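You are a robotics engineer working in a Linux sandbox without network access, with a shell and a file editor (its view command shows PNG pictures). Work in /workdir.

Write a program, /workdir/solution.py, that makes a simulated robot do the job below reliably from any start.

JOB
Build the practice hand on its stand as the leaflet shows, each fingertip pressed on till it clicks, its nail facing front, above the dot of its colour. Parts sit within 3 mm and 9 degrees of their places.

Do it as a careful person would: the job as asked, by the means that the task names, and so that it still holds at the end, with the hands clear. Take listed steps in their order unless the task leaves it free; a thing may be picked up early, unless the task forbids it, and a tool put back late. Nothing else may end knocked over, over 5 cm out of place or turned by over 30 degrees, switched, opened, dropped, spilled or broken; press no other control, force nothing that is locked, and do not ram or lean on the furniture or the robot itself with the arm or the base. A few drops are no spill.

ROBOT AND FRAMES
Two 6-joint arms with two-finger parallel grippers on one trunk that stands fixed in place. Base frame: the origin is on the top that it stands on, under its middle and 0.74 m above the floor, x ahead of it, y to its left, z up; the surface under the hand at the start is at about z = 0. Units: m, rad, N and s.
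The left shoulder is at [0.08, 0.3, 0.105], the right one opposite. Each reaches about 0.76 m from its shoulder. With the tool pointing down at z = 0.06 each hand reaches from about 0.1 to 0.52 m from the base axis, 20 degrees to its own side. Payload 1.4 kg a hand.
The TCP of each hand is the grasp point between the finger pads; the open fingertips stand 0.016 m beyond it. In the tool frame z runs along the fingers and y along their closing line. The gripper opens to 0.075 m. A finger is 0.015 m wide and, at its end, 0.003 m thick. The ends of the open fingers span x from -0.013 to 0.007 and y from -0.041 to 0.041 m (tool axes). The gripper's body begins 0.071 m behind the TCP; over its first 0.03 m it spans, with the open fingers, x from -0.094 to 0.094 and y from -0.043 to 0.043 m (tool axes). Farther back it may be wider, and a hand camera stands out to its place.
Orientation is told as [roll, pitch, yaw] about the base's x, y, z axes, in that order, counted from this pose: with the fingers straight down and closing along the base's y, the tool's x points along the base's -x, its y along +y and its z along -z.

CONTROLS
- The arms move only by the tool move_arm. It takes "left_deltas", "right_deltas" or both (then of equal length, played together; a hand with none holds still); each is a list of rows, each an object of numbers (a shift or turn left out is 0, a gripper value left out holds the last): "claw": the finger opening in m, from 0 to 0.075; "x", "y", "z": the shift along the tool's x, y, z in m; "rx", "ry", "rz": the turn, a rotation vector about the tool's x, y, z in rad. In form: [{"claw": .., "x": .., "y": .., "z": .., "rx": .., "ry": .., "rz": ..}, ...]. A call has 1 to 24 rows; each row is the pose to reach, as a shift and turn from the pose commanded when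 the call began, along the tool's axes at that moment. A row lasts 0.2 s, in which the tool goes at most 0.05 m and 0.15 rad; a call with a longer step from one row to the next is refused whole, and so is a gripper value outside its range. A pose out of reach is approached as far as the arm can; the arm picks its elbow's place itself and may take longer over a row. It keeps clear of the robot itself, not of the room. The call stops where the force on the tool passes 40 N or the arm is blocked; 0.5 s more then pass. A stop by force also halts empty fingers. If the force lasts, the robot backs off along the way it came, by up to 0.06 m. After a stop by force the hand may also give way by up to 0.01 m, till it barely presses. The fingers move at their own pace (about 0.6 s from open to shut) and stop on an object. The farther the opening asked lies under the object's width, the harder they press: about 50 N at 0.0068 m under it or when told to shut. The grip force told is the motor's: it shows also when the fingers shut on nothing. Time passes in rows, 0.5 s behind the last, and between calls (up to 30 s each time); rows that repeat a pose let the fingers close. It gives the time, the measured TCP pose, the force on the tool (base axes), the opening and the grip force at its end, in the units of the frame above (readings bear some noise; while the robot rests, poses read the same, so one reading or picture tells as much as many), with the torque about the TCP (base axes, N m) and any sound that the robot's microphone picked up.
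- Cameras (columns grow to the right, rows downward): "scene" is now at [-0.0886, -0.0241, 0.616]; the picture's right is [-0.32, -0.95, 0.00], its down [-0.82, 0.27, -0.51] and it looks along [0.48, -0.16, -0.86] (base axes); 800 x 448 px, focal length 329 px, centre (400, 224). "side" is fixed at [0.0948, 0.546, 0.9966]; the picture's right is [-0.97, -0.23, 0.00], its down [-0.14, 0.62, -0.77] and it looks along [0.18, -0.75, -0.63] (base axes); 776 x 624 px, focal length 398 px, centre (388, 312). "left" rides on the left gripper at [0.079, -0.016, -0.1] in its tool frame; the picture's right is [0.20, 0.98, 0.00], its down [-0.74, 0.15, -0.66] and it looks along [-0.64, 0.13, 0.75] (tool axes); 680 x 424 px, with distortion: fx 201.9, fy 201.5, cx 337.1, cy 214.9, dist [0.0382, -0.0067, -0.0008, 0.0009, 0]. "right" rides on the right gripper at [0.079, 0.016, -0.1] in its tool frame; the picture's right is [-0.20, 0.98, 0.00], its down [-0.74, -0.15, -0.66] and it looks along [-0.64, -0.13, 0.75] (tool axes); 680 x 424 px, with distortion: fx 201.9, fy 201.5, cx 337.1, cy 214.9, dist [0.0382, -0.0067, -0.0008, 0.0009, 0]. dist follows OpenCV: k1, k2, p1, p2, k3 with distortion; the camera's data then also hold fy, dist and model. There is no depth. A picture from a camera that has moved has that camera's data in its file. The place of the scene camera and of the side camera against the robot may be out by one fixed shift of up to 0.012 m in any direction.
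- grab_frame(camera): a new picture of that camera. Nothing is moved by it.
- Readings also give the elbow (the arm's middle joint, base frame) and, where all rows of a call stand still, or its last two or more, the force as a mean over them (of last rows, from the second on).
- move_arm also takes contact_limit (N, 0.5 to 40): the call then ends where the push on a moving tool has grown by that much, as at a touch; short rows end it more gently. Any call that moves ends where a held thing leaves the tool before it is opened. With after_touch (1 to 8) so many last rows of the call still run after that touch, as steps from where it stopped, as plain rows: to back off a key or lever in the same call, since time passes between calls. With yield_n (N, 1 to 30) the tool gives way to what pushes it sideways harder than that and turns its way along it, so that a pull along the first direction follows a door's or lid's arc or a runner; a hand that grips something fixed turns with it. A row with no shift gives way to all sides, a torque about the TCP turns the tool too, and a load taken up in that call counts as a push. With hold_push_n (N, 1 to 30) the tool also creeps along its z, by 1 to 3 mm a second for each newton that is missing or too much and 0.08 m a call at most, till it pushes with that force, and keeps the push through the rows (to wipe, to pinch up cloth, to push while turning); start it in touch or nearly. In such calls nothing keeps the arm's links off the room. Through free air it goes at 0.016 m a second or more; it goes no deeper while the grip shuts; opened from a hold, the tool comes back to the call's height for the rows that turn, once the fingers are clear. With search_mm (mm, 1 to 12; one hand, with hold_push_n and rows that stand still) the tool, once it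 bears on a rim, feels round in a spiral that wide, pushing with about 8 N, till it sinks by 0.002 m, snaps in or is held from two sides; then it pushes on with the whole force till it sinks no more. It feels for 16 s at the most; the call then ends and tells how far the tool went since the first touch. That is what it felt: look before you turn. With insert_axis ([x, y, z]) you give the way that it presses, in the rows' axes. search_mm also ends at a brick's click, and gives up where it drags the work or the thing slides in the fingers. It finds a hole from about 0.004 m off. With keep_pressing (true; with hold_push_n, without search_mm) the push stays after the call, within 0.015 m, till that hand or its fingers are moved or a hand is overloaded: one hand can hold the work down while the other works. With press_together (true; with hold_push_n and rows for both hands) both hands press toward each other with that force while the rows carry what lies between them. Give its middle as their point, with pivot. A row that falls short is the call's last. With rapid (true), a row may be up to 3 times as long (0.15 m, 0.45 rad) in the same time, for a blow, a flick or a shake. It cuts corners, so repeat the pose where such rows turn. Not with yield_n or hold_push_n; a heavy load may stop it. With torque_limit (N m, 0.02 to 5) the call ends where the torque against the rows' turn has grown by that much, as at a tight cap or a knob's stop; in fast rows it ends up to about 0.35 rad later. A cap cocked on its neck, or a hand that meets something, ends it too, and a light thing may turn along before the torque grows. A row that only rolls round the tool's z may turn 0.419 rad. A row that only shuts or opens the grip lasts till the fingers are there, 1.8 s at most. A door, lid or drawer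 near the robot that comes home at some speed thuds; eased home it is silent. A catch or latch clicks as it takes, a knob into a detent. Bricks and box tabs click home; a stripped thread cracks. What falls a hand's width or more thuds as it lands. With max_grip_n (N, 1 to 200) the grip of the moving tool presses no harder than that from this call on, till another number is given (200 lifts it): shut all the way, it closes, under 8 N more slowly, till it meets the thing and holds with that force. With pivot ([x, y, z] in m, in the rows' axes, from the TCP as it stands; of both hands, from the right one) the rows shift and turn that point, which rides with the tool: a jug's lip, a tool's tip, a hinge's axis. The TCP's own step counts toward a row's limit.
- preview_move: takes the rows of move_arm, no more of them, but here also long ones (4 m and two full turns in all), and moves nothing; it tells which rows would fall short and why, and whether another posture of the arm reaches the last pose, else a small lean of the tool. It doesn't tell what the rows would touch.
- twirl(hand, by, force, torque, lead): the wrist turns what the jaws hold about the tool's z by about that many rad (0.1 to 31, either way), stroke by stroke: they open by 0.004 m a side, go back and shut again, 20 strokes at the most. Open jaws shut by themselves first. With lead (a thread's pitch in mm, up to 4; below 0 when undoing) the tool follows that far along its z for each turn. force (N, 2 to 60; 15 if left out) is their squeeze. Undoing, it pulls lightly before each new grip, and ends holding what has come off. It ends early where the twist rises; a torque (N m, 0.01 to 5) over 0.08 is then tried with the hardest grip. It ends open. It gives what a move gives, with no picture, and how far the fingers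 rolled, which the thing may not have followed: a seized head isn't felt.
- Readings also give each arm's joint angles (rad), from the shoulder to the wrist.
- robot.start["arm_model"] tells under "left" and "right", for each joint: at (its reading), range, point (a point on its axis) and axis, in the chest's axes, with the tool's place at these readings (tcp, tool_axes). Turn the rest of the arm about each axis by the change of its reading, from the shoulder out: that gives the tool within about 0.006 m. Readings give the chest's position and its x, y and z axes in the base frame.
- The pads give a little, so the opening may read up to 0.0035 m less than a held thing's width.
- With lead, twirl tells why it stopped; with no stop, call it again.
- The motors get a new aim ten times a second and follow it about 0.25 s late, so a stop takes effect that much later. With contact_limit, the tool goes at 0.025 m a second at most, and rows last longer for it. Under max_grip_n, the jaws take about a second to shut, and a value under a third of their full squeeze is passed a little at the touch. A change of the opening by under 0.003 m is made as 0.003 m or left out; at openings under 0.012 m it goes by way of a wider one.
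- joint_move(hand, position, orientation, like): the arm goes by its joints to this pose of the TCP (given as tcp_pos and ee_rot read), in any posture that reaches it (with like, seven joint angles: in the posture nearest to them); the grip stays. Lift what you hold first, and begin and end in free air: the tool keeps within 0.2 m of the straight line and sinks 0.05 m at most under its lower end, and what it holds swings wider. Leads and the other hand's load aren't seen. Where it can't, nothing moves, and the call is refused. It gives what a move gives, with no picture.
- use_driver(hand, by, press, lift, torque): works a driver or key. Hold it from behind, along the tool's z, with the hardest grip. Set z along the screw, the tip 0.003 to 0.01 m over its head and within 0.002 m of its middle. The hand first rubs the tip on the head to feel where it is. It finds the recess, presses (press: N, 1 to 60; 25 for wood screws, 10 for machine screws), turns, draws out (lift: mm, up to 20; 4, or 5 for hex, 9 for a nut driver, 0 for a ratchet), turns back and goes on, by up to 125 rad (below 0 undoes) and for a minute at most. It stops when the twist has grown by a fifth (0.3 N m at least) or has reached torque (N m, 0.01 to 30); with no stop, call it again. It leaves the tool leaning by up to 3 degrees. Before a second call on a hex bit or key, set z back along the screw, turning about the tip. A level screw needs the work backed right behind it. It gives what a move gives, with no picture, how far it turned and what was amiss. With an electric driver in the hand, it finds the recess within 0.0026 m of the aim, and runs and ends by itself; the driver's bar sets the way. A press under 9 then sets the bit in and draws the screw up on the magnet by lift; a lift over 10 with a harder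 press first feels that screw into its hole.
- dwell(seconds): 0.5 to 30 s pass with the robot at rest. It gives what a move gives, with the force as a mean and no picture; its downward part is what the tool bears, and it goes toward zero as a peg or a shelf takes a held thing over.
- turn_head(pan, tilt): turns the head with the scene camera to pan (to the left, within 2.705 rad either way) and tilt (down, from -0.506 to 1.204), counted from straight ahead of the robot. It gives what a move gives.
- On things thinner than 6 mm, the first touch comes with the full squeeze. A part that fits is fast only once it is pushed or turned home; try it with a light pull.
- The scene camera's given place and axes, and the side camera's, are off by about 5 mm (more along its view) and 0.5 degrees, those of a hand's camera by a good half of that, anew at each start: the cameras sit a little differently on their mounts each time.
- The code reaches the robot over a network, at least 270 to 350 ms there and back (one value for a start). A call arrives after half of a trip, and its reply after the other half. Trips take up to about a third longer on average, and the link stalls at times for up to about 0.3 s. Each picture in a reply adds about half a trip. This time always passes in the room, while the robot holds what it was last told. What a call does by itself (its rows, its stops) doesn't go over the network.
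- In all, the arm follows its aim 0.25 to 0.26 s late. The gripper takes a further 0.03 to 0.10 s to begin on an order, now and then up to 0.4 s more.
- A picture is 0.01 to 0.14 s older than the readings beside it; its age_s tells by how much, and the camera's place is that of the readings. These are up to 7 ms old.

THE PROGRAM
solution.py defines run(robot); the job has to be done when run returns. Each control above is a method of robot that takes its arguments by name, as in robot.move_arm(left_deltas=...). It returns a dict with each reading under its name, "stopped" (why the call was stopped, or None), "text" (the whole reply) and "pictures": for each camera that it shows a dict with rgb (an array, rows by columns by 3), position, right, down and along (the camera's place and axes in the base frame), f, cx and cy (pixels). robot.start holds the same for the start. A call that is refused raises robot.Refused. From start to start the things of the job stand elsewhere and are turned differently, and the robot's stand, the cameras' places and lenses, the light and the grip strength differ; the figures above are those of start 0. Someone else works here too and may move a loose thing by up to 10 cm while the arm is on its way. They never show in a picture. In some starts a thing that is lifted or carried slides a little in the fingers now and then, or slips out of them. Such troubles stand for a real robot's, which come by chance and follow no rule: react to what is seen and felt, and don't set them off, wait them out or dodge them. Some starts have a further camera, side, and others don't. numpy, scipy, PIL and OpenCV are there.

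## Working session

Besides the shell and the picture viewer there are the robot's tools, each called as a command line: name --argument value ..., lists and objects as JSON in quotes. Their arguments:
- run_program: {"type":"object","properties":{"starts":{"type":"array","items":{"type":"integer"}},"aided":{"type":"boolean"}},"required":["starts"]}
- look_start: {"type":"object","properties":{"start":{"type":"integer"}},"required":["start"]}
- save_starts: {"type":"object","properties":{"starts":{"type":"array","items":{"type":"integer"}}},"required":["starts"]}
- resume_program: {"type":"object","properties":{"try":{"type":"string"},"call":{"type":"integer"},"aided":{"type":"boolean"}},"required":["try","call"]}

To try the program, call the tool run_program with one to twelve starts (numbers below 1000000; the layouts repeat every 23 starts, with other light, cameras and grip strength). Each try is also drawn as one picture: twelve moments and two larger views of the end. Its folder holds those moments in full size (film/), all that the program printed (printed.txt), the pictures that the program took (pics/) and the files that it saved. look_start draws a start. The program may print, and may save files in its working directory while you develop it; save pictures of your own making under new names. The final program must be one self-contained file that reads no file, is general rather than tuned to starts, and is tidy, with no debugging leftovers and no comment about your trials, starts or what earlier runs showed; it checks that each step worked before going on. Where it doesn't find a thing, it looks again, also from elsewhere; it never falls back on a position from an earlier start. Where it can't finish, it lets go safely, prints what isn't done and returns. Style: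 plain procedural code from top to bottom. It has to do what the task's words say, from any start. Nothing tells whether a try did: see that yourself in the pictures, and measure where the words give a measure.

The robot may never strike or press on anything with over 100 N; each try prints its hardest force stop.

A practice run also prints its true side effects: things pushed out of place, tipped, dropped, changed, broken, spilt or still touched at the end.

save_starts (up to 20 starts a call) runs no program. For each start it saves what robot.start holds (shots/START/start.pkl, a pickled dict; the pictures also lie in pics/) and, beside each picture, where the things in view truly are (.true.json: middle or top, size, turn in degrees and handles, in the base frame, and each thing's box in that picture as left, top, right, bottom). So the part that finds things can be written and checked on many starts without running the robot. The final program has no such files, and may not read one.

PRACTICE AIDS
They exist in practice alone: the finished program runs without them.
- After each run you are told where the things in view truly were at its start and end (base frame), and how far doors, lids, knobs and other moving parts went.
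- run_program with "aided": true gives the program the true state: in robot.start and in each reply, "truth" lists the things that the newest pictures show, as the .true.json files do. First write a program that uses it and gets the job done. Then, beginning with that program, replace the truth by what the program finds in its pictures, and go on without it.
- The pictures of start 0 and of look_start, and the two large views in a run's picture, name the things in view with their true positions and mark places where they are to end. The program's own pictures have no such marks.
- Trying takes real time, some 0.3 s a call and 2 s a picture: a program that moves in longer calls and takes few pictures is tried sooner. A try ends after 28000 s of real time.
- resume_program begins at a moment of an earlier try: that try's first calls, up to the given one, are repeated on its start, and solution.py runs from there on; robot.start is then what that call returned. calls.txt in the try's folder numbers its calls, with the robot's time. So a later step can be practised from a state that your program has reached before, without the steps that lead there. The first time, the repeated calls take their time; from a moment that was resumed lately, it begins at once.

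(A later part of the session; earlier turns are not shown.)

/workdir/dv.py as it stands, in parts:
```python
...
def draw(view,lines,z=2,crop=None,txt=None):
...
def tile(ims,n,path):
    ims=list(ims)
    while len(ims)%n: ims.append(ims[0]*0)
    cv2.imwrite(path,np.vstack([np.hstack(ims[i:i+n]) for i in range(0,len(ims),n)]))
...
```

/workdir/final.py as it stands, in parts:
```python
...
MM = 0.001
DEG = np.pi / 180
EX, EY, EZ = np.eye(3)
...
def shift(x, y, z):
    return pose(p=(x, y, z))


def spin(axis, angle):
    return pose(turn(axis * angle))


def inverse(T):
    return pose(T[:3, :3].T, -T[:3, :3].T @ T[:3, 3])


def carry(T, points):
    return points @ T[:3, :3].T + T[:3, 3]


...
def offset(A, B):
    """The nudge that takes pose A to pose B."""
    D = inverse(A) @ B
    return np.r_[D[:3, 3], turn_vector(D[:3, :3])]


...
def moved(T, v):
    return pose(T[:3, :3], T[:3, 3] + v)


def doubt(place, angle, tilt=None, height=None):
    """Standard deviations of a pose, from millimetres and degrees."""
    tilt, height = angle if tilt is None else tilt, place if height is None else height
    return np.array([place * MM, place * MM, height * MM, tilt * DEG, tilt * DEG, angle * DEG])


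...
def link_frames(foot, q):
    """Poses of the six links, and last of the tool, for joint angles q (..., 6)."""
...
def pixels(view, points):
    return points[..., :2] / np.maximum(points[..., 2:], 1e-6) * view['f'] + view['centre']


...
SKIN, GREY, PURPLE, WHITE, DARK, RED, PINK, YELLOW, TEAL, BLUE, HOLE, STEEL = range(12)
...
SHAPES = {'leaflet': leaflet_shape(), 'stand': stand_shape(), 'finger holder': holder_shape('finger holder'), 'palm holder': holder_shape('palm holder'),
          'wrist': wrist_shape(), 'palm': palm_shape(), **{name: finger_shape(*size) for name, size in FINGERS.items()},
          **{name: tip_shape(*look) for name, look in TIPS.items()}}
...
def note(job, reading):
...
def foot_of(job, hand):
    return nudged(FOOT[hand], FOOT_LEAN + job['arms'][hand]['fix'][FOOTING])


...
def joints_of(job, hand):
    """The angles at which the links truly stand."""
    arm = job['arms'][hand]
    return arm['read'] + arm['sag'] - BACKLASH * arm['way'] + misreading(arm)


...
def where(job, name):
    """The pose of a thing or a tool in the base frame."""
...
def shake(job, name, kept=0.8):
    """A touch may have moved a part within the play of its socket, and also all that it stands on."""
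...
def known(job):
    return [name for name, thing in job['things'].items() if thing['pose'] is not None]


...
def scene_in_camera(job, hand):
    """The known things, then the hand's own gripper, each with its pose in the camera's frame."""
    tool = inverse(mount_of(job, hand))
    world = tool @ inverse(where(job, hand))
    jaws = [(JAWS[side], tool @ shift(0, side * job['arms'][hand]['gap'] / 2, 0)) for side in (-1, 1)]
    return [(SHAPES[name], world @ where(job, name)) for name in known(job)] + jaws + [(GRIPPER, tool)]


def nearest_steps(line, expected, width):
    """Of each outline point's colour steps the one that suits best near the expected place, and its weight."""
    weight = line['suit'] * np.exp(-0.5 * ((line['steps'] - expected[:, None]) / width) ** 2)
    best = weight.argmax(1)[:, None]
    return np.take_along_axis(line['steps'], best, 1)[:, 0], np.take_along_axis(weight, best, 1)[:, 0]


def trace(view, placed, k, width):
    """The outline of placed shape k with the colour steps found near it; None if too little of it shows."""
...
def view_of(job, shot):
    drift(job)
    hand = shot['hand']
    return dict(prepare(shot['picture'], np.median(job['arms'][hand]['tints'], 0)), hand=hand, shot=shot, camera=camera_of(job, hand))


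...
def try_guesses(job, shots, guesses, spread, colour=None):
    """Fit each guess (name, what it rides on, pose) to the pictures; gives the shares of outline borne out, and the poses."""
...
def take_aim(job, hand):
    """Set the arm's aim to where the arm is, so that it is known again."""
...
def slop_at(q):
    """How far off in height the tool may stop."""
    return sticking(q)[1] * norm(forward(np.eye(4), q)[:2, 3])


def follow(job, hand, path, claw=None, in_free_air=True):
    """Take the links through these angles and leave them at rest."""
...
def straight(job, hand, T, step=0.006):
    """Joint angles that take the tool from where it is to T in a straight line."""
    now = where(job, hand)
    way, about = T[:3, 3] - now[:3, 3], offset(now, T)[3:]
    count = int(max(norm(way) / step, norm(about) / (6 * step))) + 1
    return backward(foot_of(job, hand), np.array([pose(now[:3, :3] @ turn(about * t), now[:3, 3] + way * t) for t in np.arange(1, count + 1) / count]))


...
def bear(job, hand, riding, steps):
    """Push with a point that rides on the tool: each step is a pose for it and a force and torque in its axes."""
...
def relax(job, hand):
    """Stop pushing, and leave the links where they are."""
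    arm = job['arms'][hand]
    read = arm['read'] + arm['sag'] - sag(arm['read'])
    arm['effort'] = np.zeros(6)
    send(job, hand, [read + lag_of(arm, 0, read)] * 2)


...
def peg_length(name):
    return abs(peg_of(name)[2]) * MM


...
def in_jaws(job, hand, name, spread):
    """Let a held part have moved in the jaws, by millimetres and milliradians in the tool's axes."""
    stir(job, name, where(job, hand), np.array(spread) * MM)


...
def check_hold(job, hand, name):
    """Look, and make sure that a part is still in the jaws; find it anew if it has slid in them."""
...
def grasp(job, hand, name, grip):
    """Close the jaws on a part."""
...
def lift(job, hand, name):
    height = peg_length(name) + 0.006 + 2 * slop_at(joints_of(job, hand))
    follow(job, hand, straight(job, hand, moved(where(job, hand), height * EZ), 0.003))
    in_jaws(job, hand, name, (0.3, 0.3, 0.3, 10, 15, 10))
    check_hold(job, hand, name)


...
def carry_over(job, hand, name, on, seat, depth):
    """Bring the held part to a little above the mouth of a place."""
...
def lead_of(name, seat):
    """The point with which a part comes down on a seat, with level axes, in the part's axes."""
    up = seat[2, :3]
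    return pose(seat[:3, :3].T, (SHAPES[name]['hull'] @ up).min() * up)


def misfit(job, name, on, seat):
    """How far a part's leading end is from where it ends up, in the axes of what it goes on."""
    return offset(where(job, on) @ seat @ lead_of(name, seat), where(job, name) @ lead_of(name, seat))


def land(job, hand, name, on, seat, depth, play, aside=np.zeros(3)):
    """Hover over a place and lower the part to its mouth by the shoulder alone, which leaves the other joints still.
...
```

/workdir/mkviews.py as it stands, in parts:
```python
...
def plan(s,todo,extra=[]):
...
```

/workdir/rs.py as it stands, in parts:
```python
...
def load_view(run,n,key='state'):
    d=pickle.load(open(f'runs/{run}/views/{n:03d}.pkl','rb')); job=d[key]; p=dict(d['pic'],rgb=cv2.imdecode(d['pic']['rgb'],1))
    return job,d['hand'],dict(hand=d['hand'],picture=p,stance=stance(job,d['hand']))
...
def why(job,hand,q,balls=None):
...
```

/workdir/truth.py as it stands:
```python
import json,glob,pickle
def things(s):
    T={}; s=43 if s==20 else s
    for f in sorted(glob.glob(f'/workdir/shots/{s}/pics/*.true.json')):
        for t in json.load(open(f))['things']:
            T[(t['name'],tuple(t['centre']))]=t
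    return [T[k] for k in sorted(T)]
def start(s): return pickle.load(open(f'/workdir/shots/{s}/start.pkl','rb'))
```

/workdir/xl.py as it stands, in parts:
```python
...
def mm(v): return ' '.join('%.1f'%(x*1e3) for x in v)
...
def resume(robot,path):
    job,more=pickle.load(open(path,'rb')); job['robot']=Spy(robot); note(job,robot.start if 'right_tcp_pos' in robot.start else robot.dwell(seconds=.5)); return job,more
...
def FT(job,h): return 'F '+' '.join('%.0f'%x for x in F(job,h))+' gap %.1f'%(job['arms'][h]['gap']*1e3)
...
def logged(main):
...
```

```bash
cd /workdir && grep -n "PLAN\|RESULT\|TROUBLE\|IDENT\|CHECK\|grasped\|search\|! call" runs/038_start15/log.txt | cut -c1-260; sed -n 1,48p runs/038_start15/log.txt | cut -c1-200; cat t28.py
```

```text
1:CHECK missing ['wrist', 'thumb'] cpu 14 call 36
2:IDENT thumb [0.171 0.08  0.026] 4 tilt 0 cpu 22 call 49
3:IDENT wrist [ 0.667 -0.368  0.037] 4 tilt 7 cpu 32 call 68
4:PLAN wrist R t50 p90 SEAT 1.4 cpu 32 call 68
11:   grasped F -2 0 -0 gap 55.1 of 55.0
13:   search wrist False
16:   search wrist False
103:TROUBLE RuntimeError('the wrist does not go in') work:105>build:81>move_part:82>move_part:63>bring:191>insert:187 cpu 41 call 257
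112:RESULT wrist Nup False 0.2 2.8 -0.7 39.1 -7.6 51.3 cpu 42 call 273
113:CHECK missing ['wrist'] cpu 44 call 307
114:CHECK missing ['wrist'] cpu 47 call 307
115:IDENT wrist [ 0.673 -0.367  0.036] 4 tilt 7 cpu 51 call 319
116:PLAN wrist R t50 p-90 SEAT 1.4 cpu 52 call 319
123:   grasped F -0 -0 0 gap 55.1 of 55.0
125:   search wrist True
216:   search wrist False
237:TROUBLE RuntimeError('the wrist does not go in') work:105>build:81>move_part:82>move_part:63>bring:191>insert:187 cpu 61 call 542
246:RESULT wrist Nup False 0.3 -3.3 -0.1 -44.5 -0.1 -43.3 cpu 62 call 556
247:CHECK missing ['wrist'] cpu 65 call 588
248:CHECK missing ['wrist'] cpu 67 call 588
249:IDENT wrist [ 0.672 -0.37   0.035] 4 tilt 6 cpu 71 call 600
250:PLAN wrist R t45 p75 SEAT 2.2 cpu 72 call 600
257:   grasped F -3 -0 -0 gap 54.9 of 55.0
272:RESULT wrist SEAT True 0.2 -0.2 -0.3 9.5 -4.4 4.9 cpu 73 call 632
273:PLAN palm R t30 p180 Nup > L t-5 p-0 Nup > L t55 p-0 SEAT 16.8 cpu 74 call 632
280:   grasped F -5 1 -0 gap 28.3 of 28.5
289:RESULT palm Nup False -0.4 -0.7 -0.1 2.5 0.1 10.0 cpu 75 call 660
290:PLAN palm L t-5 p-0 Nup > R t35 p-0 SEAT 8.6 cpu 78 call 660
297:   grasped F 1 -2 0 gap 29.1 of 28.5
306:RESULT palm Nup False 0.7 0.6 0.1 5.1 -3.8 11.1 cpu 80 call 688
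307:PLAN palm R t35 p-0 SEAT 1.1 cpu 80 call 688
310:   search palm True
315:TROUBLE RuntimeError('the jaws did not close on the palm') work:105>build:81>move_part:82>move_part:60>grasp:52 cpu 81 call 711
316:CHECK missing ['palm'] cpu 83 call 745
317:CHECK missing ['palm'] cpu 86 call 749
318:IDENT palm [0.053 0.134 0.03 ] 4 tilt 92 cpu 96 call 762
319:PLAN palm NONE cpu 99 call 762
320:TROUBLE RuntimeError('the palm cannot be found or reached') work:105>build:85 cpu 99 call 762
321:CHECK missing ['palm'] cpu 102 call 794
322:CHECK missing ['palm'] cpu 105 call 800
323:IDENT palm [0.052 0.135 0.03 ] 4 tilt 92 cpu 114 call 813
324:PLAN palm NONE cpu 118 call 813
325:TROUBLE RuntimeError('the palm cannot be found or reached') work:105>build:85 cpu 118 call 813
326:CHECK missing ['palm'] cpu 120 call 845
327:CHECK missing ['palm'] cpu 123 call 850
328:IDENT palm [0.053 0.134 0.031] 4 tilt 92 cpu 133 call 863
329:PLAN palm NONE cpu 136 call 863
330:TROUBLE RuntimeError('the palm cannot be found or reached') work:105>build:85 cpu 136 call 863
CHECK missing ['wrist', 'thumb'] cpu 14 call 36
IDENT thumb [0.171 0.08  0.026] 4 tilt 0 cpu 22 call 49
IDENT wrist [ 0.667 -0.368  0.037] 4 tilt 7 cpu 32 call 68
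PLAN wrist R t50 p90 SEAT 1.4 cpu 32 call 68
  look 1 grasp? palh 71 wri 65 
  look 2 grasp? palh 63 wri 60 
    trim 2 0.2 -0.1 -2.6 -13.8 -8.7 3.5
  look 3 grasp palh 64 wri 56 
    trim 2 0.2 -0.4 -0.3 -5.9 -12.4 6.9
  look 4 grasp palh 39 wri 65 | 1.6 -0.3 0.2 -11.3 -7.0 -0.9 ERR -0.1 1.2 0.2 tilt 7/7 yaw -4
   grasped F -2 0 -0 gap 55.1 of 55.0
  look 5 lift? palh 68 wri 50 | 0.0 0.1 0.1 -1.3 -0.1 2.0 ERR 0.2 -0.2 0.6 tilt 7/8 yaw -3
   search wrist False
  look 6 carry_over? sta 86 finr 90 wri 27 thu 51 redi 60 pint 53 yelw 76 teat 57 blut 58 | 0.0 0.3 -0.7 7.9 -2.2 0.1 ERR 0.0 -1.2 1.0 tilt 1/2 yaw -8
  look 7 carry_over? sta 88 finr 91 wri 36 thu 47 redi 60 pint 55 yelw 77 teat 57 blut 59 | -0.1 0.3 -0.3 3.9 0.6 6.3 ERR -0.0 -1.0 0.7 tilt 1/2 yaw -7
   search wrist False
  look 8 land sta 84 finr 91 wri 36 thu 66 redi 53 pint 57 yelw 73 blut 58 | -0.0 0.1 -0.1 -4.1 -1.3 -5.2 ERR 0.3 -0.7 1.5 tilt 1/3 yaw -7
    trim 4 -0.1 0.1 -0.8 -7.8 18.9 7.6
  look 9 land sta 86 finr 89 wri 39 thu 62 redi 57 pint 61 yelw 73 blut 57 | -0.0 0.1 -0.1 -1.3 1.6 1.0 ERR 0.1 -0.7 0.6 tilt 0/2 yaw -7
    trim 4 0.8 0.2 0.2 -7.1 14.0 10.3
   land -0.0 0.0 : 0.9 0.9 0.9 -5.1 9.8 11.1 F -2 -2 3 gap 54.6
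  look 10 land sta 90 finr 96 wri 42 thu 65 redi 49 pint 53 yelw 74 blut 56 | -0.1 0.2 -0.4 4.2 4.0 5.1 ERR -0.6 -0.3 0.9 tilt 0/3 yaw -8
    trim 1 -0.3 -0.6 -1.0 -4.3 9.9 16.5
  look 11 land sta 86 finr 95 wri 47 thu 61 redi 57 pint 58 yelw 74 blut 58 | -0.0 0.1 -0.1 1.7 1.9 4.0 ERR -0.1 -0.4 0.1 tilt 0/2 yaw -7
    trim 1 0.1 -0.2 -0.4 -1.0 4.3 26.3
   land -0.0 0.0 : 0.2 0.0 -0.2 0.5 2.8 25.2 F -1 1 0 gap 54.6
  look 12 land sta 90 finr 92 wri 45 thu 61 redi 59 pint 65 yelw 76 blut 59 | -0.1 -0.0 -0.1 -2.6 2.9 3.8 ERR -0.7 0.1 -0.2 tilt 0/3 yaw -7
    trim 4 -0.2 0.3 0.6 0.2 4.8 34.0
  look 13 land sta 90 finr 86 wri 45 thu 62 redi 61 pint 61 yelw 74 blut 54 | -0.0 -0.1 -0.0 -3.7 1.0 3.0 ERR -0.4 0.3 -0.0 tilt 1/2 yaw -7
    trim 1 0.0 -0.3 -0.0 -6.5 6.5 35.7
   land 0.7 1.2 : 0.5 1.5 0.6 -4.8 2.5 34.5 F -0 -2 3 gap 54.6
  look 14 land sta 86 finr 93 wri 44 thu 57 redi 55 pint 54 yelw 78 blut 56 | -0.0 0.0 -0.1 0.6 1.2 2.5 ERR -0.5 -0.2 0.6 tilt 0/3 yaw -7
    trim 3 -0.2 0.2 0.0 -11.9 20.3 3.7
  look 15 land sta 75 finr 90 wri 44 thu 61 redi 55 pint 57 yelw 78 blut 59 | 0.0 0.0 -0.0 0.1 0.2 1.6 ERR -0.0 -0.4 0.8 tilt 0/3 yaw -7
    trim 0 -0.1 0.1 0.3 -12.0 19.0 4.5
   land -0.7 -1.2 : -0.2 -1.2 -0.4 -8.9 19.4 2.9 F -2 0 1 gap 54.6
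  look 16 carry_over? sta 91 finr 95 palh 93 wri 51 thu 59 redi 59 pint 60 yelw 73 teat 59 blut 53 | 0.0 0.1 0.1 0.9 1.2 0.1 ERR -0.4 0.6 0.5 tilt 1/3 yaw -7
  look 17 carry_over? sta 90 finr 95 palh 93 wri 51 thu 58 redi 58 pint 61 yelw 73 teat 60 blut 51 | 0.0 -0.0 -0.0 -1.5 0.5 0.3 ERR -0.4 0.7 0.5 tilt 1/3 yaw -7
  look 18 land sta 83 finr 98 wri 45 thu 62 redi 50 pint 51 yelw 79 blut 53 | 0.0 -0.0 -0.0 -0.3 -0.2 1.5 ERR 0.1 -0.3 0.3 tilt 0/3 yaw -6
    trim 2 0.0 0.0 -0.1 -11.8 9.0 4.6
  look 19 land sta 88 finr 93 wri 43 thu 63 redi 52 yelw 78 blut 59 | 0.0 -0.0 -0.0 -0.4 0.1 1.0 ERR 0.2 0.1 0.0 tilt 1/3 yaw -7
    trim 2 -0.1 0.1 0.5 -12.9 13.0 -0.6
   land 1.5 2.4 : 0.1 3.1 0.9 -8.8 12.3 -0.8 F -1 0 1 gap 54.6
  look 20 land sta 86 finr 89 wri 47 thu 61 redi 53 pint 56 yelw 76 blut 61 | 0.0 -0.1 -0.0 -1.3 -0.9 2.5 ERR 0.0 0.0 -0.3 tilt 0/3 yaw -6
    trim 1 0.3 0.5 0.1 -15.6 8.7 6.7
  look 21 land sta 88 finr 94 wri 46 thu 64 redi 54 pint 55 yelw 77 blut 60 | 0.0 -0.0 -0.0 -0.6 -0.2 2.8 ERR -0.2 -0.4 0.6 tilt 1/3 yaw -6
    trim 4 0.5 0.4 0.0 -16.4 11.6 5.3
   land -1.5 -2.4 : 0.4 -1.8 0.1 -12.6 11.9 6.7 F -1 0 0 gap 54.6
exec(open('/workdir/rs.py').read())
run=sys.argv[1]; name=sys.argv[2]; ims=[]
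for n in sys.argv[3:]:
    job,h,sh=load_view(run,int(n)); v=view_of(job,sh); placed=scene_in_camera(job,h); order=known(job); L={}
    for nm in order:
        l=trace(v,placed,order.index(nm),1.2)
        if l: l['weight']=nearest_steps(l,np.zeros(len(l['uv'])),1.2)[1]; L[nm]=l
    c=pixels(v,carry(inverse(v['camera'])@where(job,name),SHAPES[name]['centre']))
    ims.append(draw(v,L,5,(c[0]-45,c[1]-45,90,90),n))
tile(ims,min(3,len(ims)),'v/a.png')
```

```bash
cd /workdir && export OMP_NUM_THREADS=1 OPENBLAS_NUM_THREADS=1 && cat > t28.py <<'EOF'
exec(open('/workdir/rs.py').read())
run=sys.argv[1]; name=sys.argv[2]; ims=[]; R=int(os.environ.get('R',45))
for n in sys.argv[3:]:
    job,h,sh=load_view(run,int(n)); v=view_of(job,sh); placed=scene_in_camera(job,h); order=known(job); L={}
    for nm in order:
        l=trace(v,placed,order.index(nm),1.2)
        if l: l['weight']=nearest_steps(l,np.zeros(len(l['uv'])),1.2)[1]; L[nm]=l
    c=pixels(v,carry(inverse(v['camera'])@where(job,name),SHAPES[name]['centre']))
    ims.append(draw(v,L,225/R,(c[0]-R,c[1]-R,2*R,2*R),n))
tile(ims,min(3,len(ims)),'v/a.png')
EOF
R=75 python3 t28.py 038_start15 wrist 2 3 4 5 6 9; sed -n 117,132p runs/038_start15/log.txt | cut -c1-200;  sed -n 251,315p runs/038_start15/log.txt | cut -c1-200
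```

```text
  look 51 grasp? palh 76 wri 67 
  look 52 grasp? palh 64 wri 70 
    trim 1 -0.4 0.0 -0.6 -10.5 -19.3 4.1
  look 53 grasp palh 50 wri 53 
    trim 3 -1.6 0.6 -1.6 -4.6 -11.7 -8.2
  look 54 grasp palh 65 wri 62 | 0.7 0.4 0.2 13.0 4.7 13.1 ERR 0.2 -0.2 0.2 tilt 7/7 yaw -3
   grasped F -0 -0 0 gap 55.1 of 55.0
  look 55 lift? palh 60 wri 7 | -0.0 -0.0 -0.0 0.1 -0.1 0.3 ERR 0.4 -0.2 8.5 tilt 7/7 yaw -2
   search wrist True
  look 56 lift? palh 73 wri 52 | 0.1 -0.2 0.0 0.8 -2.6 -5.8 ERR -1.2 -1.2 -0.4 tilt 6/7 yaw -2
  look 57 carry_over? sta 93 finr 97 wri 51 thu 57 redi 55 pint 58 yelw 74 teat 63 blut 56 | -0.1 -0.4 0.0 -14.3 2.7 3.0 ERR -0.5 0.6 -0.6 tilt 0/2 yaw -4
  look 58 carry_over? sta 93 finr 98 wri 54 thu 58 redi 56 pint 60 yelw 74 teat 66 blut 57 | -0.0 -0.1 -0.0 -4.1 1.3 -0.6 ERR -0.5 0.6 -0.6 tilt 1/2 yaw -4
  look 59 land sta 91 finr 99 wri 49 thu 60 redi 57 pint 53 yelw 76 blut 54 | -0.0 -0.0 0.0 -2.0 0.6 -1.5 ERR -0.0 0.1 -0.7 tilt 1/0 yaw -4
    trim 3 0.1 0.1 -0.9 -3.8 3.8 24.4
  look 60 land sta 76 finr 91 wri 52 thu 57 redi 56 pint 54 yelw 77 blut 56 | -0.0 -0.0 0.0 -1.3 0.4 -2.9 ERR 0.6 -0.1 -1.1 tilt 1/2 yaw -5
    trim 1 0.2 -0.1 0.2 -2.9 5.3 16.1
  look 102 grasp? palh 64 wri 68 
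  look 103 grasp? palh 53 wri 62 
    trim 1 0.5 -0.2 -2.4 -10.4 0.5 10.4
  look 104 grasp palh 50 wri 57 
    trim 1 1.0 -0.2 -0.7 11.7 -11.1 0.7
  look 105 grasp palh 54 wri 52 | 0.2 -0.3 0.2 -4.6 1.6 4.2 ERR 0.5 -1.1 -0.2 tilt 6/7 yaw -0
   grasped F -3 -0 -0 gap 54.9 of 55.0
  look 106 lift? palh 79 wri 49 | 0.0 0.1 0.2 3.2 -2.4 3.6 ERR 0.2 -0.5 0.6 tilt 7/8 yaw 0
  look 107 carry_over? sta 87 finr 98 palh 97 wri 53 yelw 66 blut 60 | 0.0 0.1 0.0 3.9 -1.1 0.9 ERR -0.3 -0.4 -0.1 tilt 0/2 yaw -1
  look 108 carry_over? sta 90 finr 99 palh 98 wri 51 yelw 69 blut 60 | 0.0 0.0 0.0 1.6 -0.2 2.0 ERR -0.3 -0.2 -0.1 tilt 0/2 yaw -1
  look 109 land sta 91 finr 99 palh 93 wri 47 yelw 66 blut 52 | 0.0 -0.0 0.0 2.3 -1.0 3.2 ERR -0.5 -0.2 0.4 tilt 1/3 yaw -0
    trim 2 0.4 -0.1 -0.0 -6.4 16.6 5.4
  look 110 land sta 88 finr 96 palh 93 wri 49 yelw 73 | 0.0 0.0 0.0 1.3 -0.6 0.2 ERR -0.2 -0.1 0.1 tilt 0/2 yaw -1
    trim 0 0.4 0.5 0.9 -2.2 14.5 7.4
   land -0.0 0.0 : 0.2 -0.0 -4.1 -8.7 28.7 6.7 F -1 -0 -2 gap 54.9
   push 6.9 2N : -0.6 0.9 3.2 2.1 16.2 11.4 F 2 0 3 gap 54.9
   push -1.8 2N : 0.0 0.9 1.4 3.5 13.0 9.8 F -0 -2 11 gap 54.9
   push -2.0 2N : -0.2 1.2 1.4 5.1 10.5 9.8 F 0 -2 11 gap 54.9
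   push wiggle 1.5 : -0.0 1.3 1.3 8.3 4.5 11.8 F -5 -2 10 gap 54.9
   push -2.0 2N : -0.1 1.4 1.2 8.9 4.4 12.2 F -2 -1 10 gap 54.9
  look 111 let_go? sta 91 finr 98 palh 95 wri 84 yelw 65 blut 54 
RESULT wrist SEAT True 0.2 -0.2 -0.3 9.5 -4.4 4.9 cpu 73 call 632
PLAN palm R t30 p180 Nup > L t-5 p-0 Nup > L t55 p-0 SEAT 16.8 cpu 74 call 632
  look 112 grasp? leae 22 palh 91 pal 79 
  look 113 grasp? palh 87 pal 75 
    trim 2 -4.5 0.1 -3.2 7.5 -13.6 -4.5
  look 114 grasp palh 80 pal 70 
    trim 0 -0.1 -0.1 -0.6 -0.5 -1.9 -3.2
  look 115 grasp palh 78 pal 75 | 0.1 -0.6 0.1 -3.4 1.7 3.9 ERR 0.5 -0.6 0.5 tilt 0/0 yaw 1
   grasped F -5 1 -0 gap 28.3 of 28.5
  look 116 lift? palh 88 pal 78 | -0.0 -0.0 -0.0 -0.8 0.2 -0.5 ERR -0.1 -0.5 0.5 tilt 2/2 yaw 0
  look 117 carry_over? pal 71 thu 53 | -0.0 0.1 0.0 0.3 0.6 -1.7
  look 118 land pal 75 thu 52 | -0.0 0.0 -0.0 0.3 0.2 -0.1
    trim 2 0.0 0.1 -1.9 -21.4 1.7 5.3
  look 119 land pal 74 thu 47 | -0.0 0.0 0.0 -0.2 0.6 -0.0
    trim 0 0.1 0.5 0.2 -16.3 1.2 5.1
   land 0.0 0.0 : 0.3 0.2 0.8 -13.8 0.1 4.8 F -0 -3 0 gap 28.3
  look 120 let_go? pal 80 thu 27 
RESULT palm Nup False -0.4 -0.7 -0.1 2.5 0.1 10.0 cpu 75 call 660
PLAN palm L t-5 p-0 Nup > R t35 p-0 SEAT 8.6 cpu 78 call 660
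  look 121 grasp? pal 73 thu 28 redi 57 pint 59 teat 66 
  look 122 grasp? pal 73 thu 48 pint 61 teat 76 
    trim 0 -0.6 -0.6 -0.0 4.1 0.1 -6.4
  look 123 grasp pal 65 teat 78 
    trim 0 0.2 -0.1 -0.3 2.9 -0.6 0.9
  look 124 grasp pal 72 teat 81 | 0.2 -0.6 0.1 11.2 -2.7 -3.3
   grasped F 1 -2 0 gap 29.1 of 28.5
  look 125 lift? pal 70 pint 60 teat 51 | -0.0 0.2 0.1 4.0 0.2 -2.5
  look 126 carry_over? finr 89 pal 66 thu 70 ind 71 lonf 79 teat 74 | 0.1 -0.0 -0.1 -0.1 -1.7 3.3
  look 127 land finr 85 pal 66 thu 69 ind 70 pint 78 teat 74 | -0.0 -0.0 0.0 -0.3 0.3 1.1
    trim 1 -1.2 0.6 0.0 1.8 3.9 -0.3
  look 128 land finr 90 pal 65 thu 70 ind 71 pint 84 teat 73 | -0.0 -0.0 0.0 -0.1 -0.0 0.8
    trim 0 -1.0 0.6 0.3 0.1 4.3 1.4
   land 0.0 0.0 : -0.9 0.1 0.1 8.8 3.1 2.3 F -3 1 2 gap 29.1
  look 129 let_go? finr 95 pal 77 thu 69 ind 69 lonf 81 pint 81 teat 76 
RESULT palm Nup False 0.7 0.6 0.1 5.1 -3.8 11.1 cpu 80 call 688
PLAN palm R t35 p-0 SEAT 1.1 cpu 80 call 688
  look 130 grasp? pal 76 
  look 131 grasp? pal 4 
   search palm True
  look 132 grasp? pal 62 
    trim 2 0.4 11.1 -3.1 -43.5 6.9 34.0
  look 133 grasp pal 1 
    trim 3 0.7 27.9 -2.5 -89.9 18.8 74.7
TROUBLE RuntimeError('the jaws did not close on the palm') work:105>build:81>move_part:82>move_part:60>grasp:52 cpu 81 call 711
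```

View /workdir/v/a.png

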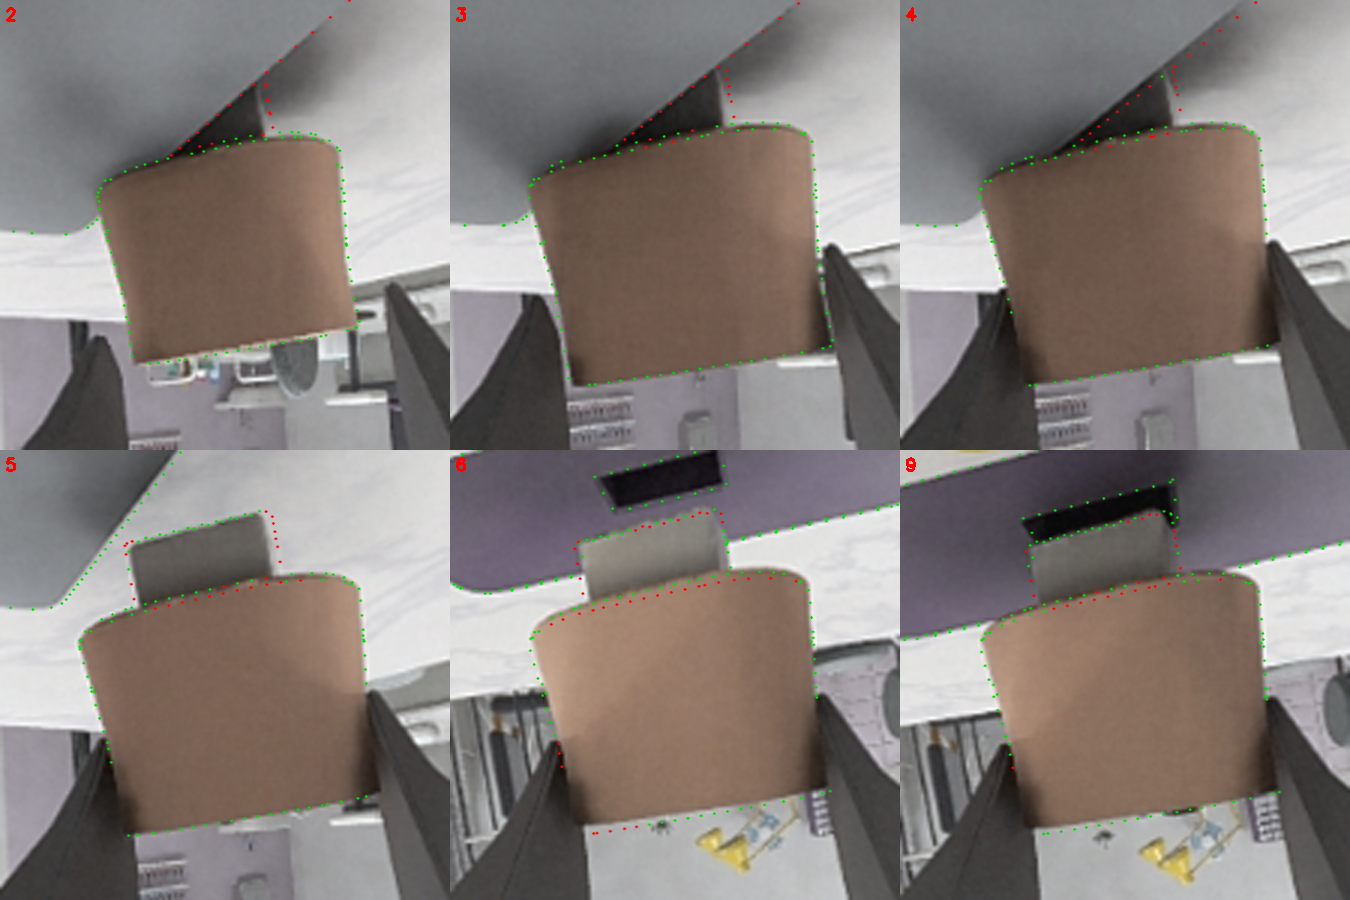

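```bash
cd /workdir && cat > ls.py <<'EOF'
import glob,sys,re,collections
R=collections.defaultdict(list)
for f in sorted(sum([glob.glob(f'runs/{int(a):03d}_*/log.txt') for a in sys.argv[1:]],[])):
    n=0;plan=None;w=0
    for l in open(f):
        if l.startswith('PLAN'): n=w=0; plan=l.split(' cpu')[0]
        if l.startswith('   land'): n+=1
        if 'push wiggle' in l: w+=1
        if plan and (l.startswith('RESULT') and ('SEAT' in l or 'sock' in l) or 'does not go in' in l):
            k=plan.split()[1]; k='tip' if ' tip ' in plan else k if k in('wrist','palm','thumb') else 'finger'
            R[k].append('%d%s%s'%(n,'w%d'%w if w else '','!' if 'go in' in l else '')); plan=None
for k,v in R.items(): print(k,' '.join(v))
EOF
python3 ls.py 32 33 34 35 36 38; export OMP_NUM_THREADS=1 OPENBLAS_NUM_THREADS=1;  R=150 python3 t28.py 038_start15 palm 129 130 131 132 133; grep -l "search_mm" runs/*/solution.py e*.py old/*.py old/*/*.py 2>/dev/null | head
```

```text
wrist 1 1 1 1 1w1 1 1 4 4 1 1 1 1w1 4w1 4 4 16! 16w10! 1w1 1 1w1 1w1
palm 1 1 1 1 1 2 1 1 1 1 1 1 1 1 1 2 1 1 1 7
thumb 1 1 2 2 1 1 1 1 1 2 1 1 1 1 1 1
finger 1 1 1 1 1 1 1 1 1 1 1 1 1 1 1 1 1 1 1 1 1 1 1 3 1 1 1 1 1 1 1 1 2 2 1 1 1 1 1 1 1 1 1 1 1 1 1 1 1 1 2 1 1 1
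tip 1 3w1 2 2 2 1 1 1 3w1 1 1 1 1 1w1 1 1 1 1 1 1 1 7w4 4 0 1 1 1 0 2 2w1 1 8 4 1 4 4 1 1 1 2 1 1 1 1 1 1 1 1 1 2 1 1 1 1 1 2 1 1 1 1 1 1 2 1 1
```

View /workdir/v/a.png

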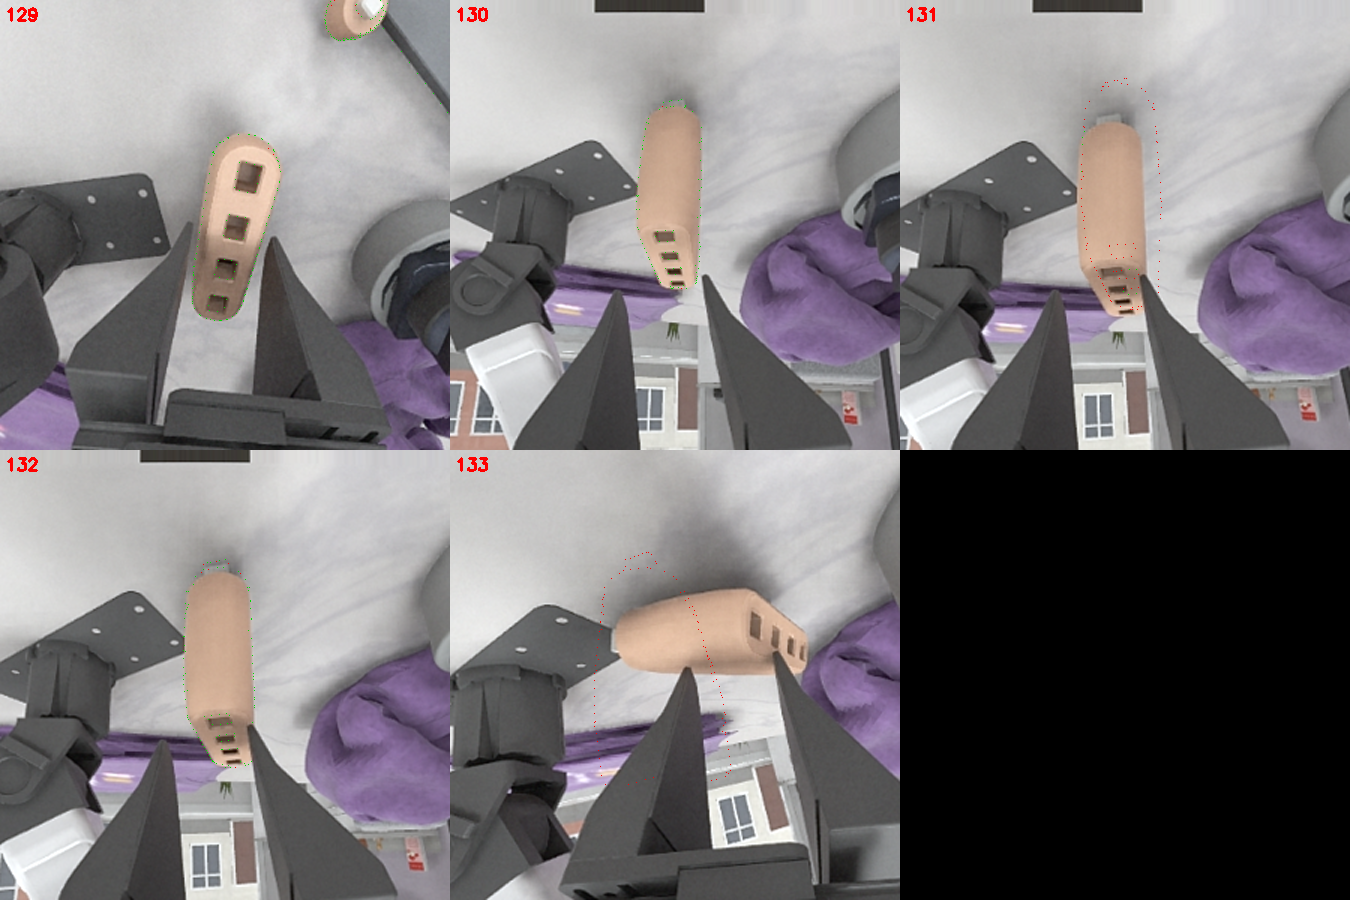

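```bash
cd /workdir && export OMP_NUM_THREADS=1 OPENBLAS_NUM_THREADS=1 && cat > t34.py <<'EOF'
exec(open('/workdir/rs.py').read())
for n in (129,130,131,132,133):
    job,h,sh=load_view('038_start15',n); a=job['arms'][h]; q=joints_of(job,h); Fm=link_frames(foot_of(job,h),q)
    print(n,h,'read',a['read'],'aim',a['aim'],'tcp',where(job,h)[:3,3],'palm',where(job,'palm')[:3,3],where(job,'palm')[:3,2],'elbow',Fm[2][:3,3],'wrist',Fm[3][:3,3]); print('    ',why(job,h,q), np.sqrt(np.diag(job['cov']))[job['things']['palm']['at']])
EOF
python3 t34.py; sed -n 686,712p runs/038_start15/calls.txt | tr '\n' ';'; cat runs/038_start15/printed.txt | head
```

```text
129 left read [-1.789 -0.5    2.261  1.384 -0.073  1.71 ] aim [-1.791 -0.504  2.259  1.379 -0.079  1.712] tcp [0.089 0.147 0.111] palm [0.09  0.148 0.02 ] [0.005 0.004 1.   ] elbow [0.083 0.407 0.337] wrist [0.031 0.161 0.347]
     (np.float64(4.3), array([-1.78, -0.49,  2.26,  1.39, -0.07,  1.68]), {'palm/grip': 4.3, 'pole/link': 9.0}) [0.001 0.001 0.    0.005 0.005 0.004]
130 right read [ 1.239  0.53   1.101  1.416 -0.633 -1.691] aim [ 1.238  0.534  1.086  1.412 -0.63  -1.684] tcp [0.134 0.13  0.144] palm [0.09  0.148 0.02 ] [0.001 0.    1.   ] elbow [ 0.103 -0.157  0.332] wrist [0.182 0.078 0.376]
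     (np.float64(25.5), array([ 1.24,  0.53,  1.1 ,  1.37, -0.65, -1.59]), {'palm/grip': 9.0}) [0.001 0.001 0.    0.003 0.003 0.004]
131 right read [ 1.317  0.631  1.029  1.38  -0.612 -1.568] aim [ 1.327  0.668  1.061  1.389 -0.608 -1.573] tcp [0.109 0.154 0.12 ] palm [0.09  0.148 0.02 ] [0.001 0.    1.   ] elbow [ 0.097 -0.132  0.317] wrist [0.158 0.11  0.353]
     (np.float64(0.3), array([ 1.32,  0.64,  1.03,  1.33, -0.63, -1.47]), {'palm/grip': 0.3}) [0.001 0.001 0.    0.003 0.003 0.004]
132 right read [ 1.317  0.631  1.029  1.38  -0.612 -1.568] aim [ 1.327  0.668  1.061  1.389 -0.608 -1.573] tcp [0.109 0.154 0.12 ] palm [0.078 0.159 0.02 ] [ 0.004 -0.006  1.   ] elbow [ 0.097 -0.132  0.317] wrist [0.159 0.11  0.353]
     (np.float64(0.4), array([ 1.32,  0.64,  1.03,  1.33, -0.63, -1.47]), {'palm/grip': 0.4}) [0.001 0.002 0.    0.003 0.003 0.006]
133 right read [ 1.386  0.682  1.115  1.398 -0.601 -1.484] aim [ 1.388  0.683  1.105  1.276 -0.608 -1.499] tcp [0.075 0.13  0.074] palm [0.078 0.159 0.02 ] [ 0.004 -0.006  1.   ] elbow [ 0.087 -0.118  0.308] wrist [0.133 0.13  0.309]
     (np.float64(-14.8), array([ 1.39,  0.69,  1.12,  1.34, -0.62, -1.38]), {'palm/grip': -14.8, 'robot/grip': 9.0}) [0.001 0.002 0.    0.003 0.003 0.006]
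686 1360.8 s move_arm;687 1363.3 s move_arm;688 1363.6 s grab_frame;689 1366.4 s move_arm;690 1372.1 s move_arm;691 1377.7 s move_arm;692 1381.3 s move_arm;693 1387.0 s move_arm;694 1392.6 s move_arm;695 1394.6 s move_arm;696 1394.9 s grab_frame;697 1398.6 s move_arm;698 1398.9 s grab_frame;699 1399.7 s grab_frame;700 1401.6 s move_arm;701 1403.2 s move_arm;702 1405.6 s move_arm;703 1406.0 s grab_frame;704 1407.8 s move_arm;705 1409.4 s move_arm;706 1411.0 s move_arm;707 1414.1 s move_arm;708 1415.3 s move_arm;709 1416.5 s move_arm;710 1418.1 s move_arm;711 1420.5 s move_arm;712 1424.1 s move_arm;
```

```bash
cd /workdir && export OMP_NUM_THREADS=1 OPENBLAS_NUM_THREADS=1 && cat > t35.py <<'EOF'
exec(open('/workdir/rs.py').read())
run=sys.argv[1]
for n in sys.argv[2:]:
    job,h,sh=load_view(run,int(n)); T=job['things']['wrist']['pose']; print(n,'sd',np.sqrt(np.diag(job['cov']))[job['things']['wrist']['at']]*1e3)
    angles=np.arange(-12,12.1,2)*DEG
    for col in (STEEL,None):
        s,P=try_guesses(job,[sh],[('wrist',h,T@spin(EZ,a)) for a in angles],doubt(1,0.1,tilt=1.5),col); print('   ',(s*100).round())
    s,P=try_guesses(job,[sh],[('wrist',h,T@spin(EZ,a)) for a in angles[::2]],doubt(1,4,tilt=1.5)); print('   free',(s*100).round(),np.array([offset(T,p)[5]/DEG for p in P]).round(1))
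EOF
python3 t35.py 038_start15 5 6 9 14 57 59 107 109; grep -n "ERR" runs/038_start12/log.txt | sed -n 1,14p | sed 's/look \([0-9]*\).*ERR/\1/' | tr '\n' ';'
```

```text
5 sd [ 0.308  0.552  0.319 10.277  5.95  21.046]
    [ 8. 10. 11. 13. 13. 13. 14. 13. 13. 13. 11. 11. 10.]
    [39. 39. 39. 42. 44. 43. 46. 45. 46. 43. 44. 43. 43.]
   free [41. 46. 46. 45. 45. 43. 43.] [-5.1  0.1  0.1  2.5  4.4  5.1  7.3]
6 sd [ 0.294  0.499  0.298  9.624  5.831 18.684]
    [ 8.  7.  8.  9. 11. 12. 13. 12. 14. 13. 14. 13. 13.]
    [39. 40. 38. 42. 45. 44. 47. 46. 48. 46. 47. 49. 50.]
   free [46. 46. 48. 46. 47. 48. 49.] [-1.6  1.   1.7  5.7  7.9  9.9 11.4]
9 sd [ 0.262  0.368  0.252  6.237  4.21  13.721]
    [ 7.  8. 11. 11. 11. 12. 14. 14. 14. 15. 13. 14. 13.]
    [37. 37. 37. 39. 39. 41. 44. 44. 44. 46. 46. 46. 45.]
   free [43. 43. 44. 46. 45. 46. 45.] [-2.3  1.5  3.1  4.8  7.3  9.1  9.6]
14 sd [ 0.287  0.488  0.279  9.844  4.714 11.988]
    [ 8.  9. 11. 11. 11. 12. 13. 13. 13. 14. 14. 13. 12.]
    [37. 39. 40. 41. 42. 41. 41. 43. 42. 44. 44. 43. 47.]
   free [44. 41. 42. 42. 42. 44. 43.] [-4.  -2.9 -1.8  3.9  5.5  8.7 10.4]
57 sd [ 0.287  0.568  0.248  7.224  5.484 18.183]
    [ 9. 10.  7.  8.  8.  7.  6.  6.  7.  7.  7.  7.  7.]
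    [45. 44. 46. 48. 50. 50. 50. 49. 48. 47. 49. 49. 46.]
   free [48. 51. 51. 50. 48. 48. 47.] [-4.1 -2.6 -2.1  2.7  6.1  6.4  6.7]
59 sd [ 0.261  0.394  0.202  5.007  4.29  14.581]
    [ 8.  8.  8. 10. 10. 12. 11. 14. 13. 13. 12. 10. 10.]
    [40. 41. 44. 43. 46. 49. 48. 48. 50. 47. 46. 45. 41.]
   free [48. 50. 49. 48. 50. 48. 49.] [-3.  -1.1  0.3  0.9  3.3  5.   6.8]
107 sd [ 0.273  0.406  0.219  8.643  5.213 15.7  ]
    [10. 14. 12. 14. 12. 15. 14. 14. 13. 12. 12. 12. 11.]
    [40. 40. 39. 41. 44. 48. 46. 45. 42. 42. 39. 40. 36.]
   free [46. 48. 47. 48. 46. 47. 42.] [-2.2 -1.2 -0.3  0.3  1.4  2.4  3.8]
109 sd [ 0.237  0.32   0.181  6.325  3.93  12.469]
    [14. 14. 14. 14. 15. 15. 15. 16. 14. 13. 13. 11. 11.]
    [36. 36. 37. 37. 41. 43. 46. 46. 40. 38. 37. 37. 32.]
   free [42. 45. 45. 46. 45. 39. 42.] [-1.5  0.1  0.9  1.8  2.1  3.8  4.3]
11:  4 0.0 0.2 0.4 tilt 1/0 yaw -1;13:  5 3.1 0.7 1.7 tilt 0/1 yaw -1;14:  6 0.2 -0.6 0.2 tilt 0/1 yaw -1;15:  7 0.1 -0.5 0.3 tilt 0/1 yaw -1;16:  8 -0.4 0.3 -0.1 tilt 0/1 yaw -1;18:  9 -0.7 -0.3 0.6 tilt 0/1 yaw -1;21:  10 -0.7 -0.1 -0.5 tilt 1/2 yaw -1;23:  11 -0.3 0.4 0.5 tilt 0/1 yaw -0;26:  12 -0.2 0.6 -0.3 tilt 0/1 yaw -1;28:  13 -0.6 0.3 0.4 tilt 0/1 yaw -1;31:  14 -0.7 0.1 0.6 tilt 0/1 yaw -1;33:  15 -0.3 0.3 0.3 tilt 0/2 yaw -1;48:  20 1.6 0.2 0.5 tilt 0/0 yaw -0;50:  21 1.8 0.9 0.8 tilt 2/2 yaw -0;
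```

```bash
cd /workdir && cat > solution.py <<'EOF'
exec(open('/workdir/xl.py').read())
def twist_in(job,hand,name,on,seat,depth,force):
    lead=lead_of(name,seat); start=misfit(job,name,on,seat)[5]
    for a in (0,2,4,6,8,10,5,0,-2,-4,-6,-8,-10):
        now=misfit(job,name,on,seat)
        end=where(job,on)@seat@lead@spin(EZ,start+a*DEG)
        bear(job,hand,job['things'][name]['pose']@lead,[(end@shift(*now[:2]*.5,now[2]-.002),np.array([0,0,-force,0,0,0]))]*3)
        now=misfit(job,name,on,seat); print('      tw',a,mm(now-np.eye(6)[2]*depth),FT(job,hand))
        if now[2]<depth-.0035: return True
    return False
def builtin(job,hand,name,on,seat,depth,force):
    axis=where(job,hand)[:3,:3].T@-EZ
    r=job['robot'].move_arm(**{hand+'_deltas':[{}]*3},hold_push_n=force,search_mm=4,insert_axis=axis.tolist()); note(job,r); job['arms'][hand]['aim_known']=False
    now=misfit(job,name,on,seat); print('      bi',mm(now-np.eye(6)[2]*depth),FT(job,hand)); take_aim(job,hand)
    return now[2]<depth-.0035
def main(robot):
    job,more=resume(robot,'/workdir/runs/038_start15/cp_68.pkl'); hand,name,grip,place=more['move']
    job['tried'].append((name,grip['tool'])); grasp(job,hand,name,grip); lift(job,hand,name)
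    on,seat,depth=place['on'],place['seat'],peg_length(name); carry_over(job,hand,name,on,seat,depth)
    for tw,ax,ay in ((0,0,0),(0,1.2,0),(0,0,-1.2),(8,0,0),(12,0,0),(4,1.2,1.2),(0,-1.2,1.2),(-3,0,0)):
      for meth,force in ((twist_in,4),(twist_in,8),(builtin,10)):
        turned=seat@spin(EZ,tw*DEG)
        z=land(job,hand,name,on,turned,depth,0.00035,np.array([ax,ay,0])*MM)
        res='direct' if z<depth-.0025 else meth(job,hand,name,on,turned,depth,force)
        print('TRIAL',tw,ax,ay,meth.__name__,force,res)
        relax(job,hand); shake(job,on); in_jaws(job,hand,name,(0.3,0.1,0.3,5,15,5))
        up=depth+0.003+2.5*slop_at(joints_of(job,hand))-misfit(job,name,on,seat)[2]
        follow(job,hand,straight(job,hand,moved(where(job,hand),up*EZ),.003)); check_hold(job,hand,name)
run=logged(main)
EOF
ls runs/038_start15/cp_*
```

```text
runs/038_start15/cp_275.pkl
runs/038_start15/cp_319.pkl
runs/038_start15/cp_558.pkl
runs/038_start15/cp_6.pkl
runs/038_start15/cp_600.pkl
runs/038_start15/cp_632.pkl
runs/038_start15/cp_660.pkl
runs/038_start15/cp_68.pkl
runs/038_start15/cp_688.pkl
runs/038_start15/cp_715.pkl
runs/038_start15/cp_764.pkl
runs/038_start15/cp_815.pkl
```

resume_program --try "038_start15" --call 68 --aided true

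```text
start 15: the program ran to its end; ended at 739 s after 319 calls; force stops 0; side effects: ph wrist is still touched; picture: runs/042_start15/film.png
truly, at the start (base frame, m): hand stand middle [0.347, -0.246, 0.012], turned -31.0 degrees; practice little finger middle [0.12, -0.127, 0.033], turned 135.0 degrees; wrist piece middle [0.661, -0.376, 0.031], turned 99.0 degrees; palm piece middle [0.517, -0.506, 0.055], turned 146.0 degrees; practice finger middle [0.175, -0.182, 0.041], turned 135.0 degrees; practice long finger middle [0.093, -0.1, 0.047], turned 135.0 degrees; practice finger middle [0.065, -0.072, 0.041], turned 135.0 degrees; practice thumb middle [0.163, 0.076, 0.027], turned 44.0 degrees; blue fingertip middle [0.219, -0.084, 0.034], turned 135.0 degrees; teal fingertip middle [0.136, -0.001, 0.034], turned 135.0 degrees; yellow fingertip middle [0.246, -0.111, 0.034], turned 135.0 degrees; pink fingertip middle [0.164, -0.029, 0.034], turned 135.0 degrees; red fingertip middle [0.191, -0.056, 0.034], turned 135.0 degrees; palm holder middle [0.546, -0.466, 0.01], turned 146.0 degrees; practice hand leaflet middle [0.255, -0.565, 0.133], turned 135.0 degrees; finger holder middle [0.156, -0.092, 0.012], turned 135.0 degrees
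truly, at the end (base frame, m): hand stand middle [0.348, -0.246, 0.012], turned -31.0 degrees; practice little finger middle [0.12, -0.127, 0.033], turned 135.0 degrees; wrist piece middle [0.354, -0.259, 0.076], turned 149.0 degrees; palm piece middle [0.517, -0.506, 0.055], turned 146.0 degrees; practice finger middle [0.175, -0.182, 0.041], turned 135.0 degrees; practice long finger middle [0.093, -0.1, 0.047], turned 135.0 degrees; practice finger middle [0.065, -0.072, 0.041], turned 135.0 degrees; practice thumb middle [0.163, 0.076, 0.027], turned 44.0 degrees; blue fingertip middle [0.219, -0.084, 0.034], turned 135.0 degrees; teal fingertip middle [0.136, -0.001, 0.034], turned 135.0 degrees; yellow fingertip middle [0.246, -0.111, 0.034], turned 135.0 degrees; pink fingertip middle [0.164, -0.029, 0.034], turned 135.0 degrees; red fingertip middle [0.191, -0.056, 0.034], turned 135.0 degrees; finger holder middle [0.156, -0.092, 0.012], turned 135.0 degrees; palm holder middle [0.546, -0.466, 0.01], turned 146.0 degrees; warmer tray middle [0.435, -0.223, -0.204], turned 135.0 degrees
```

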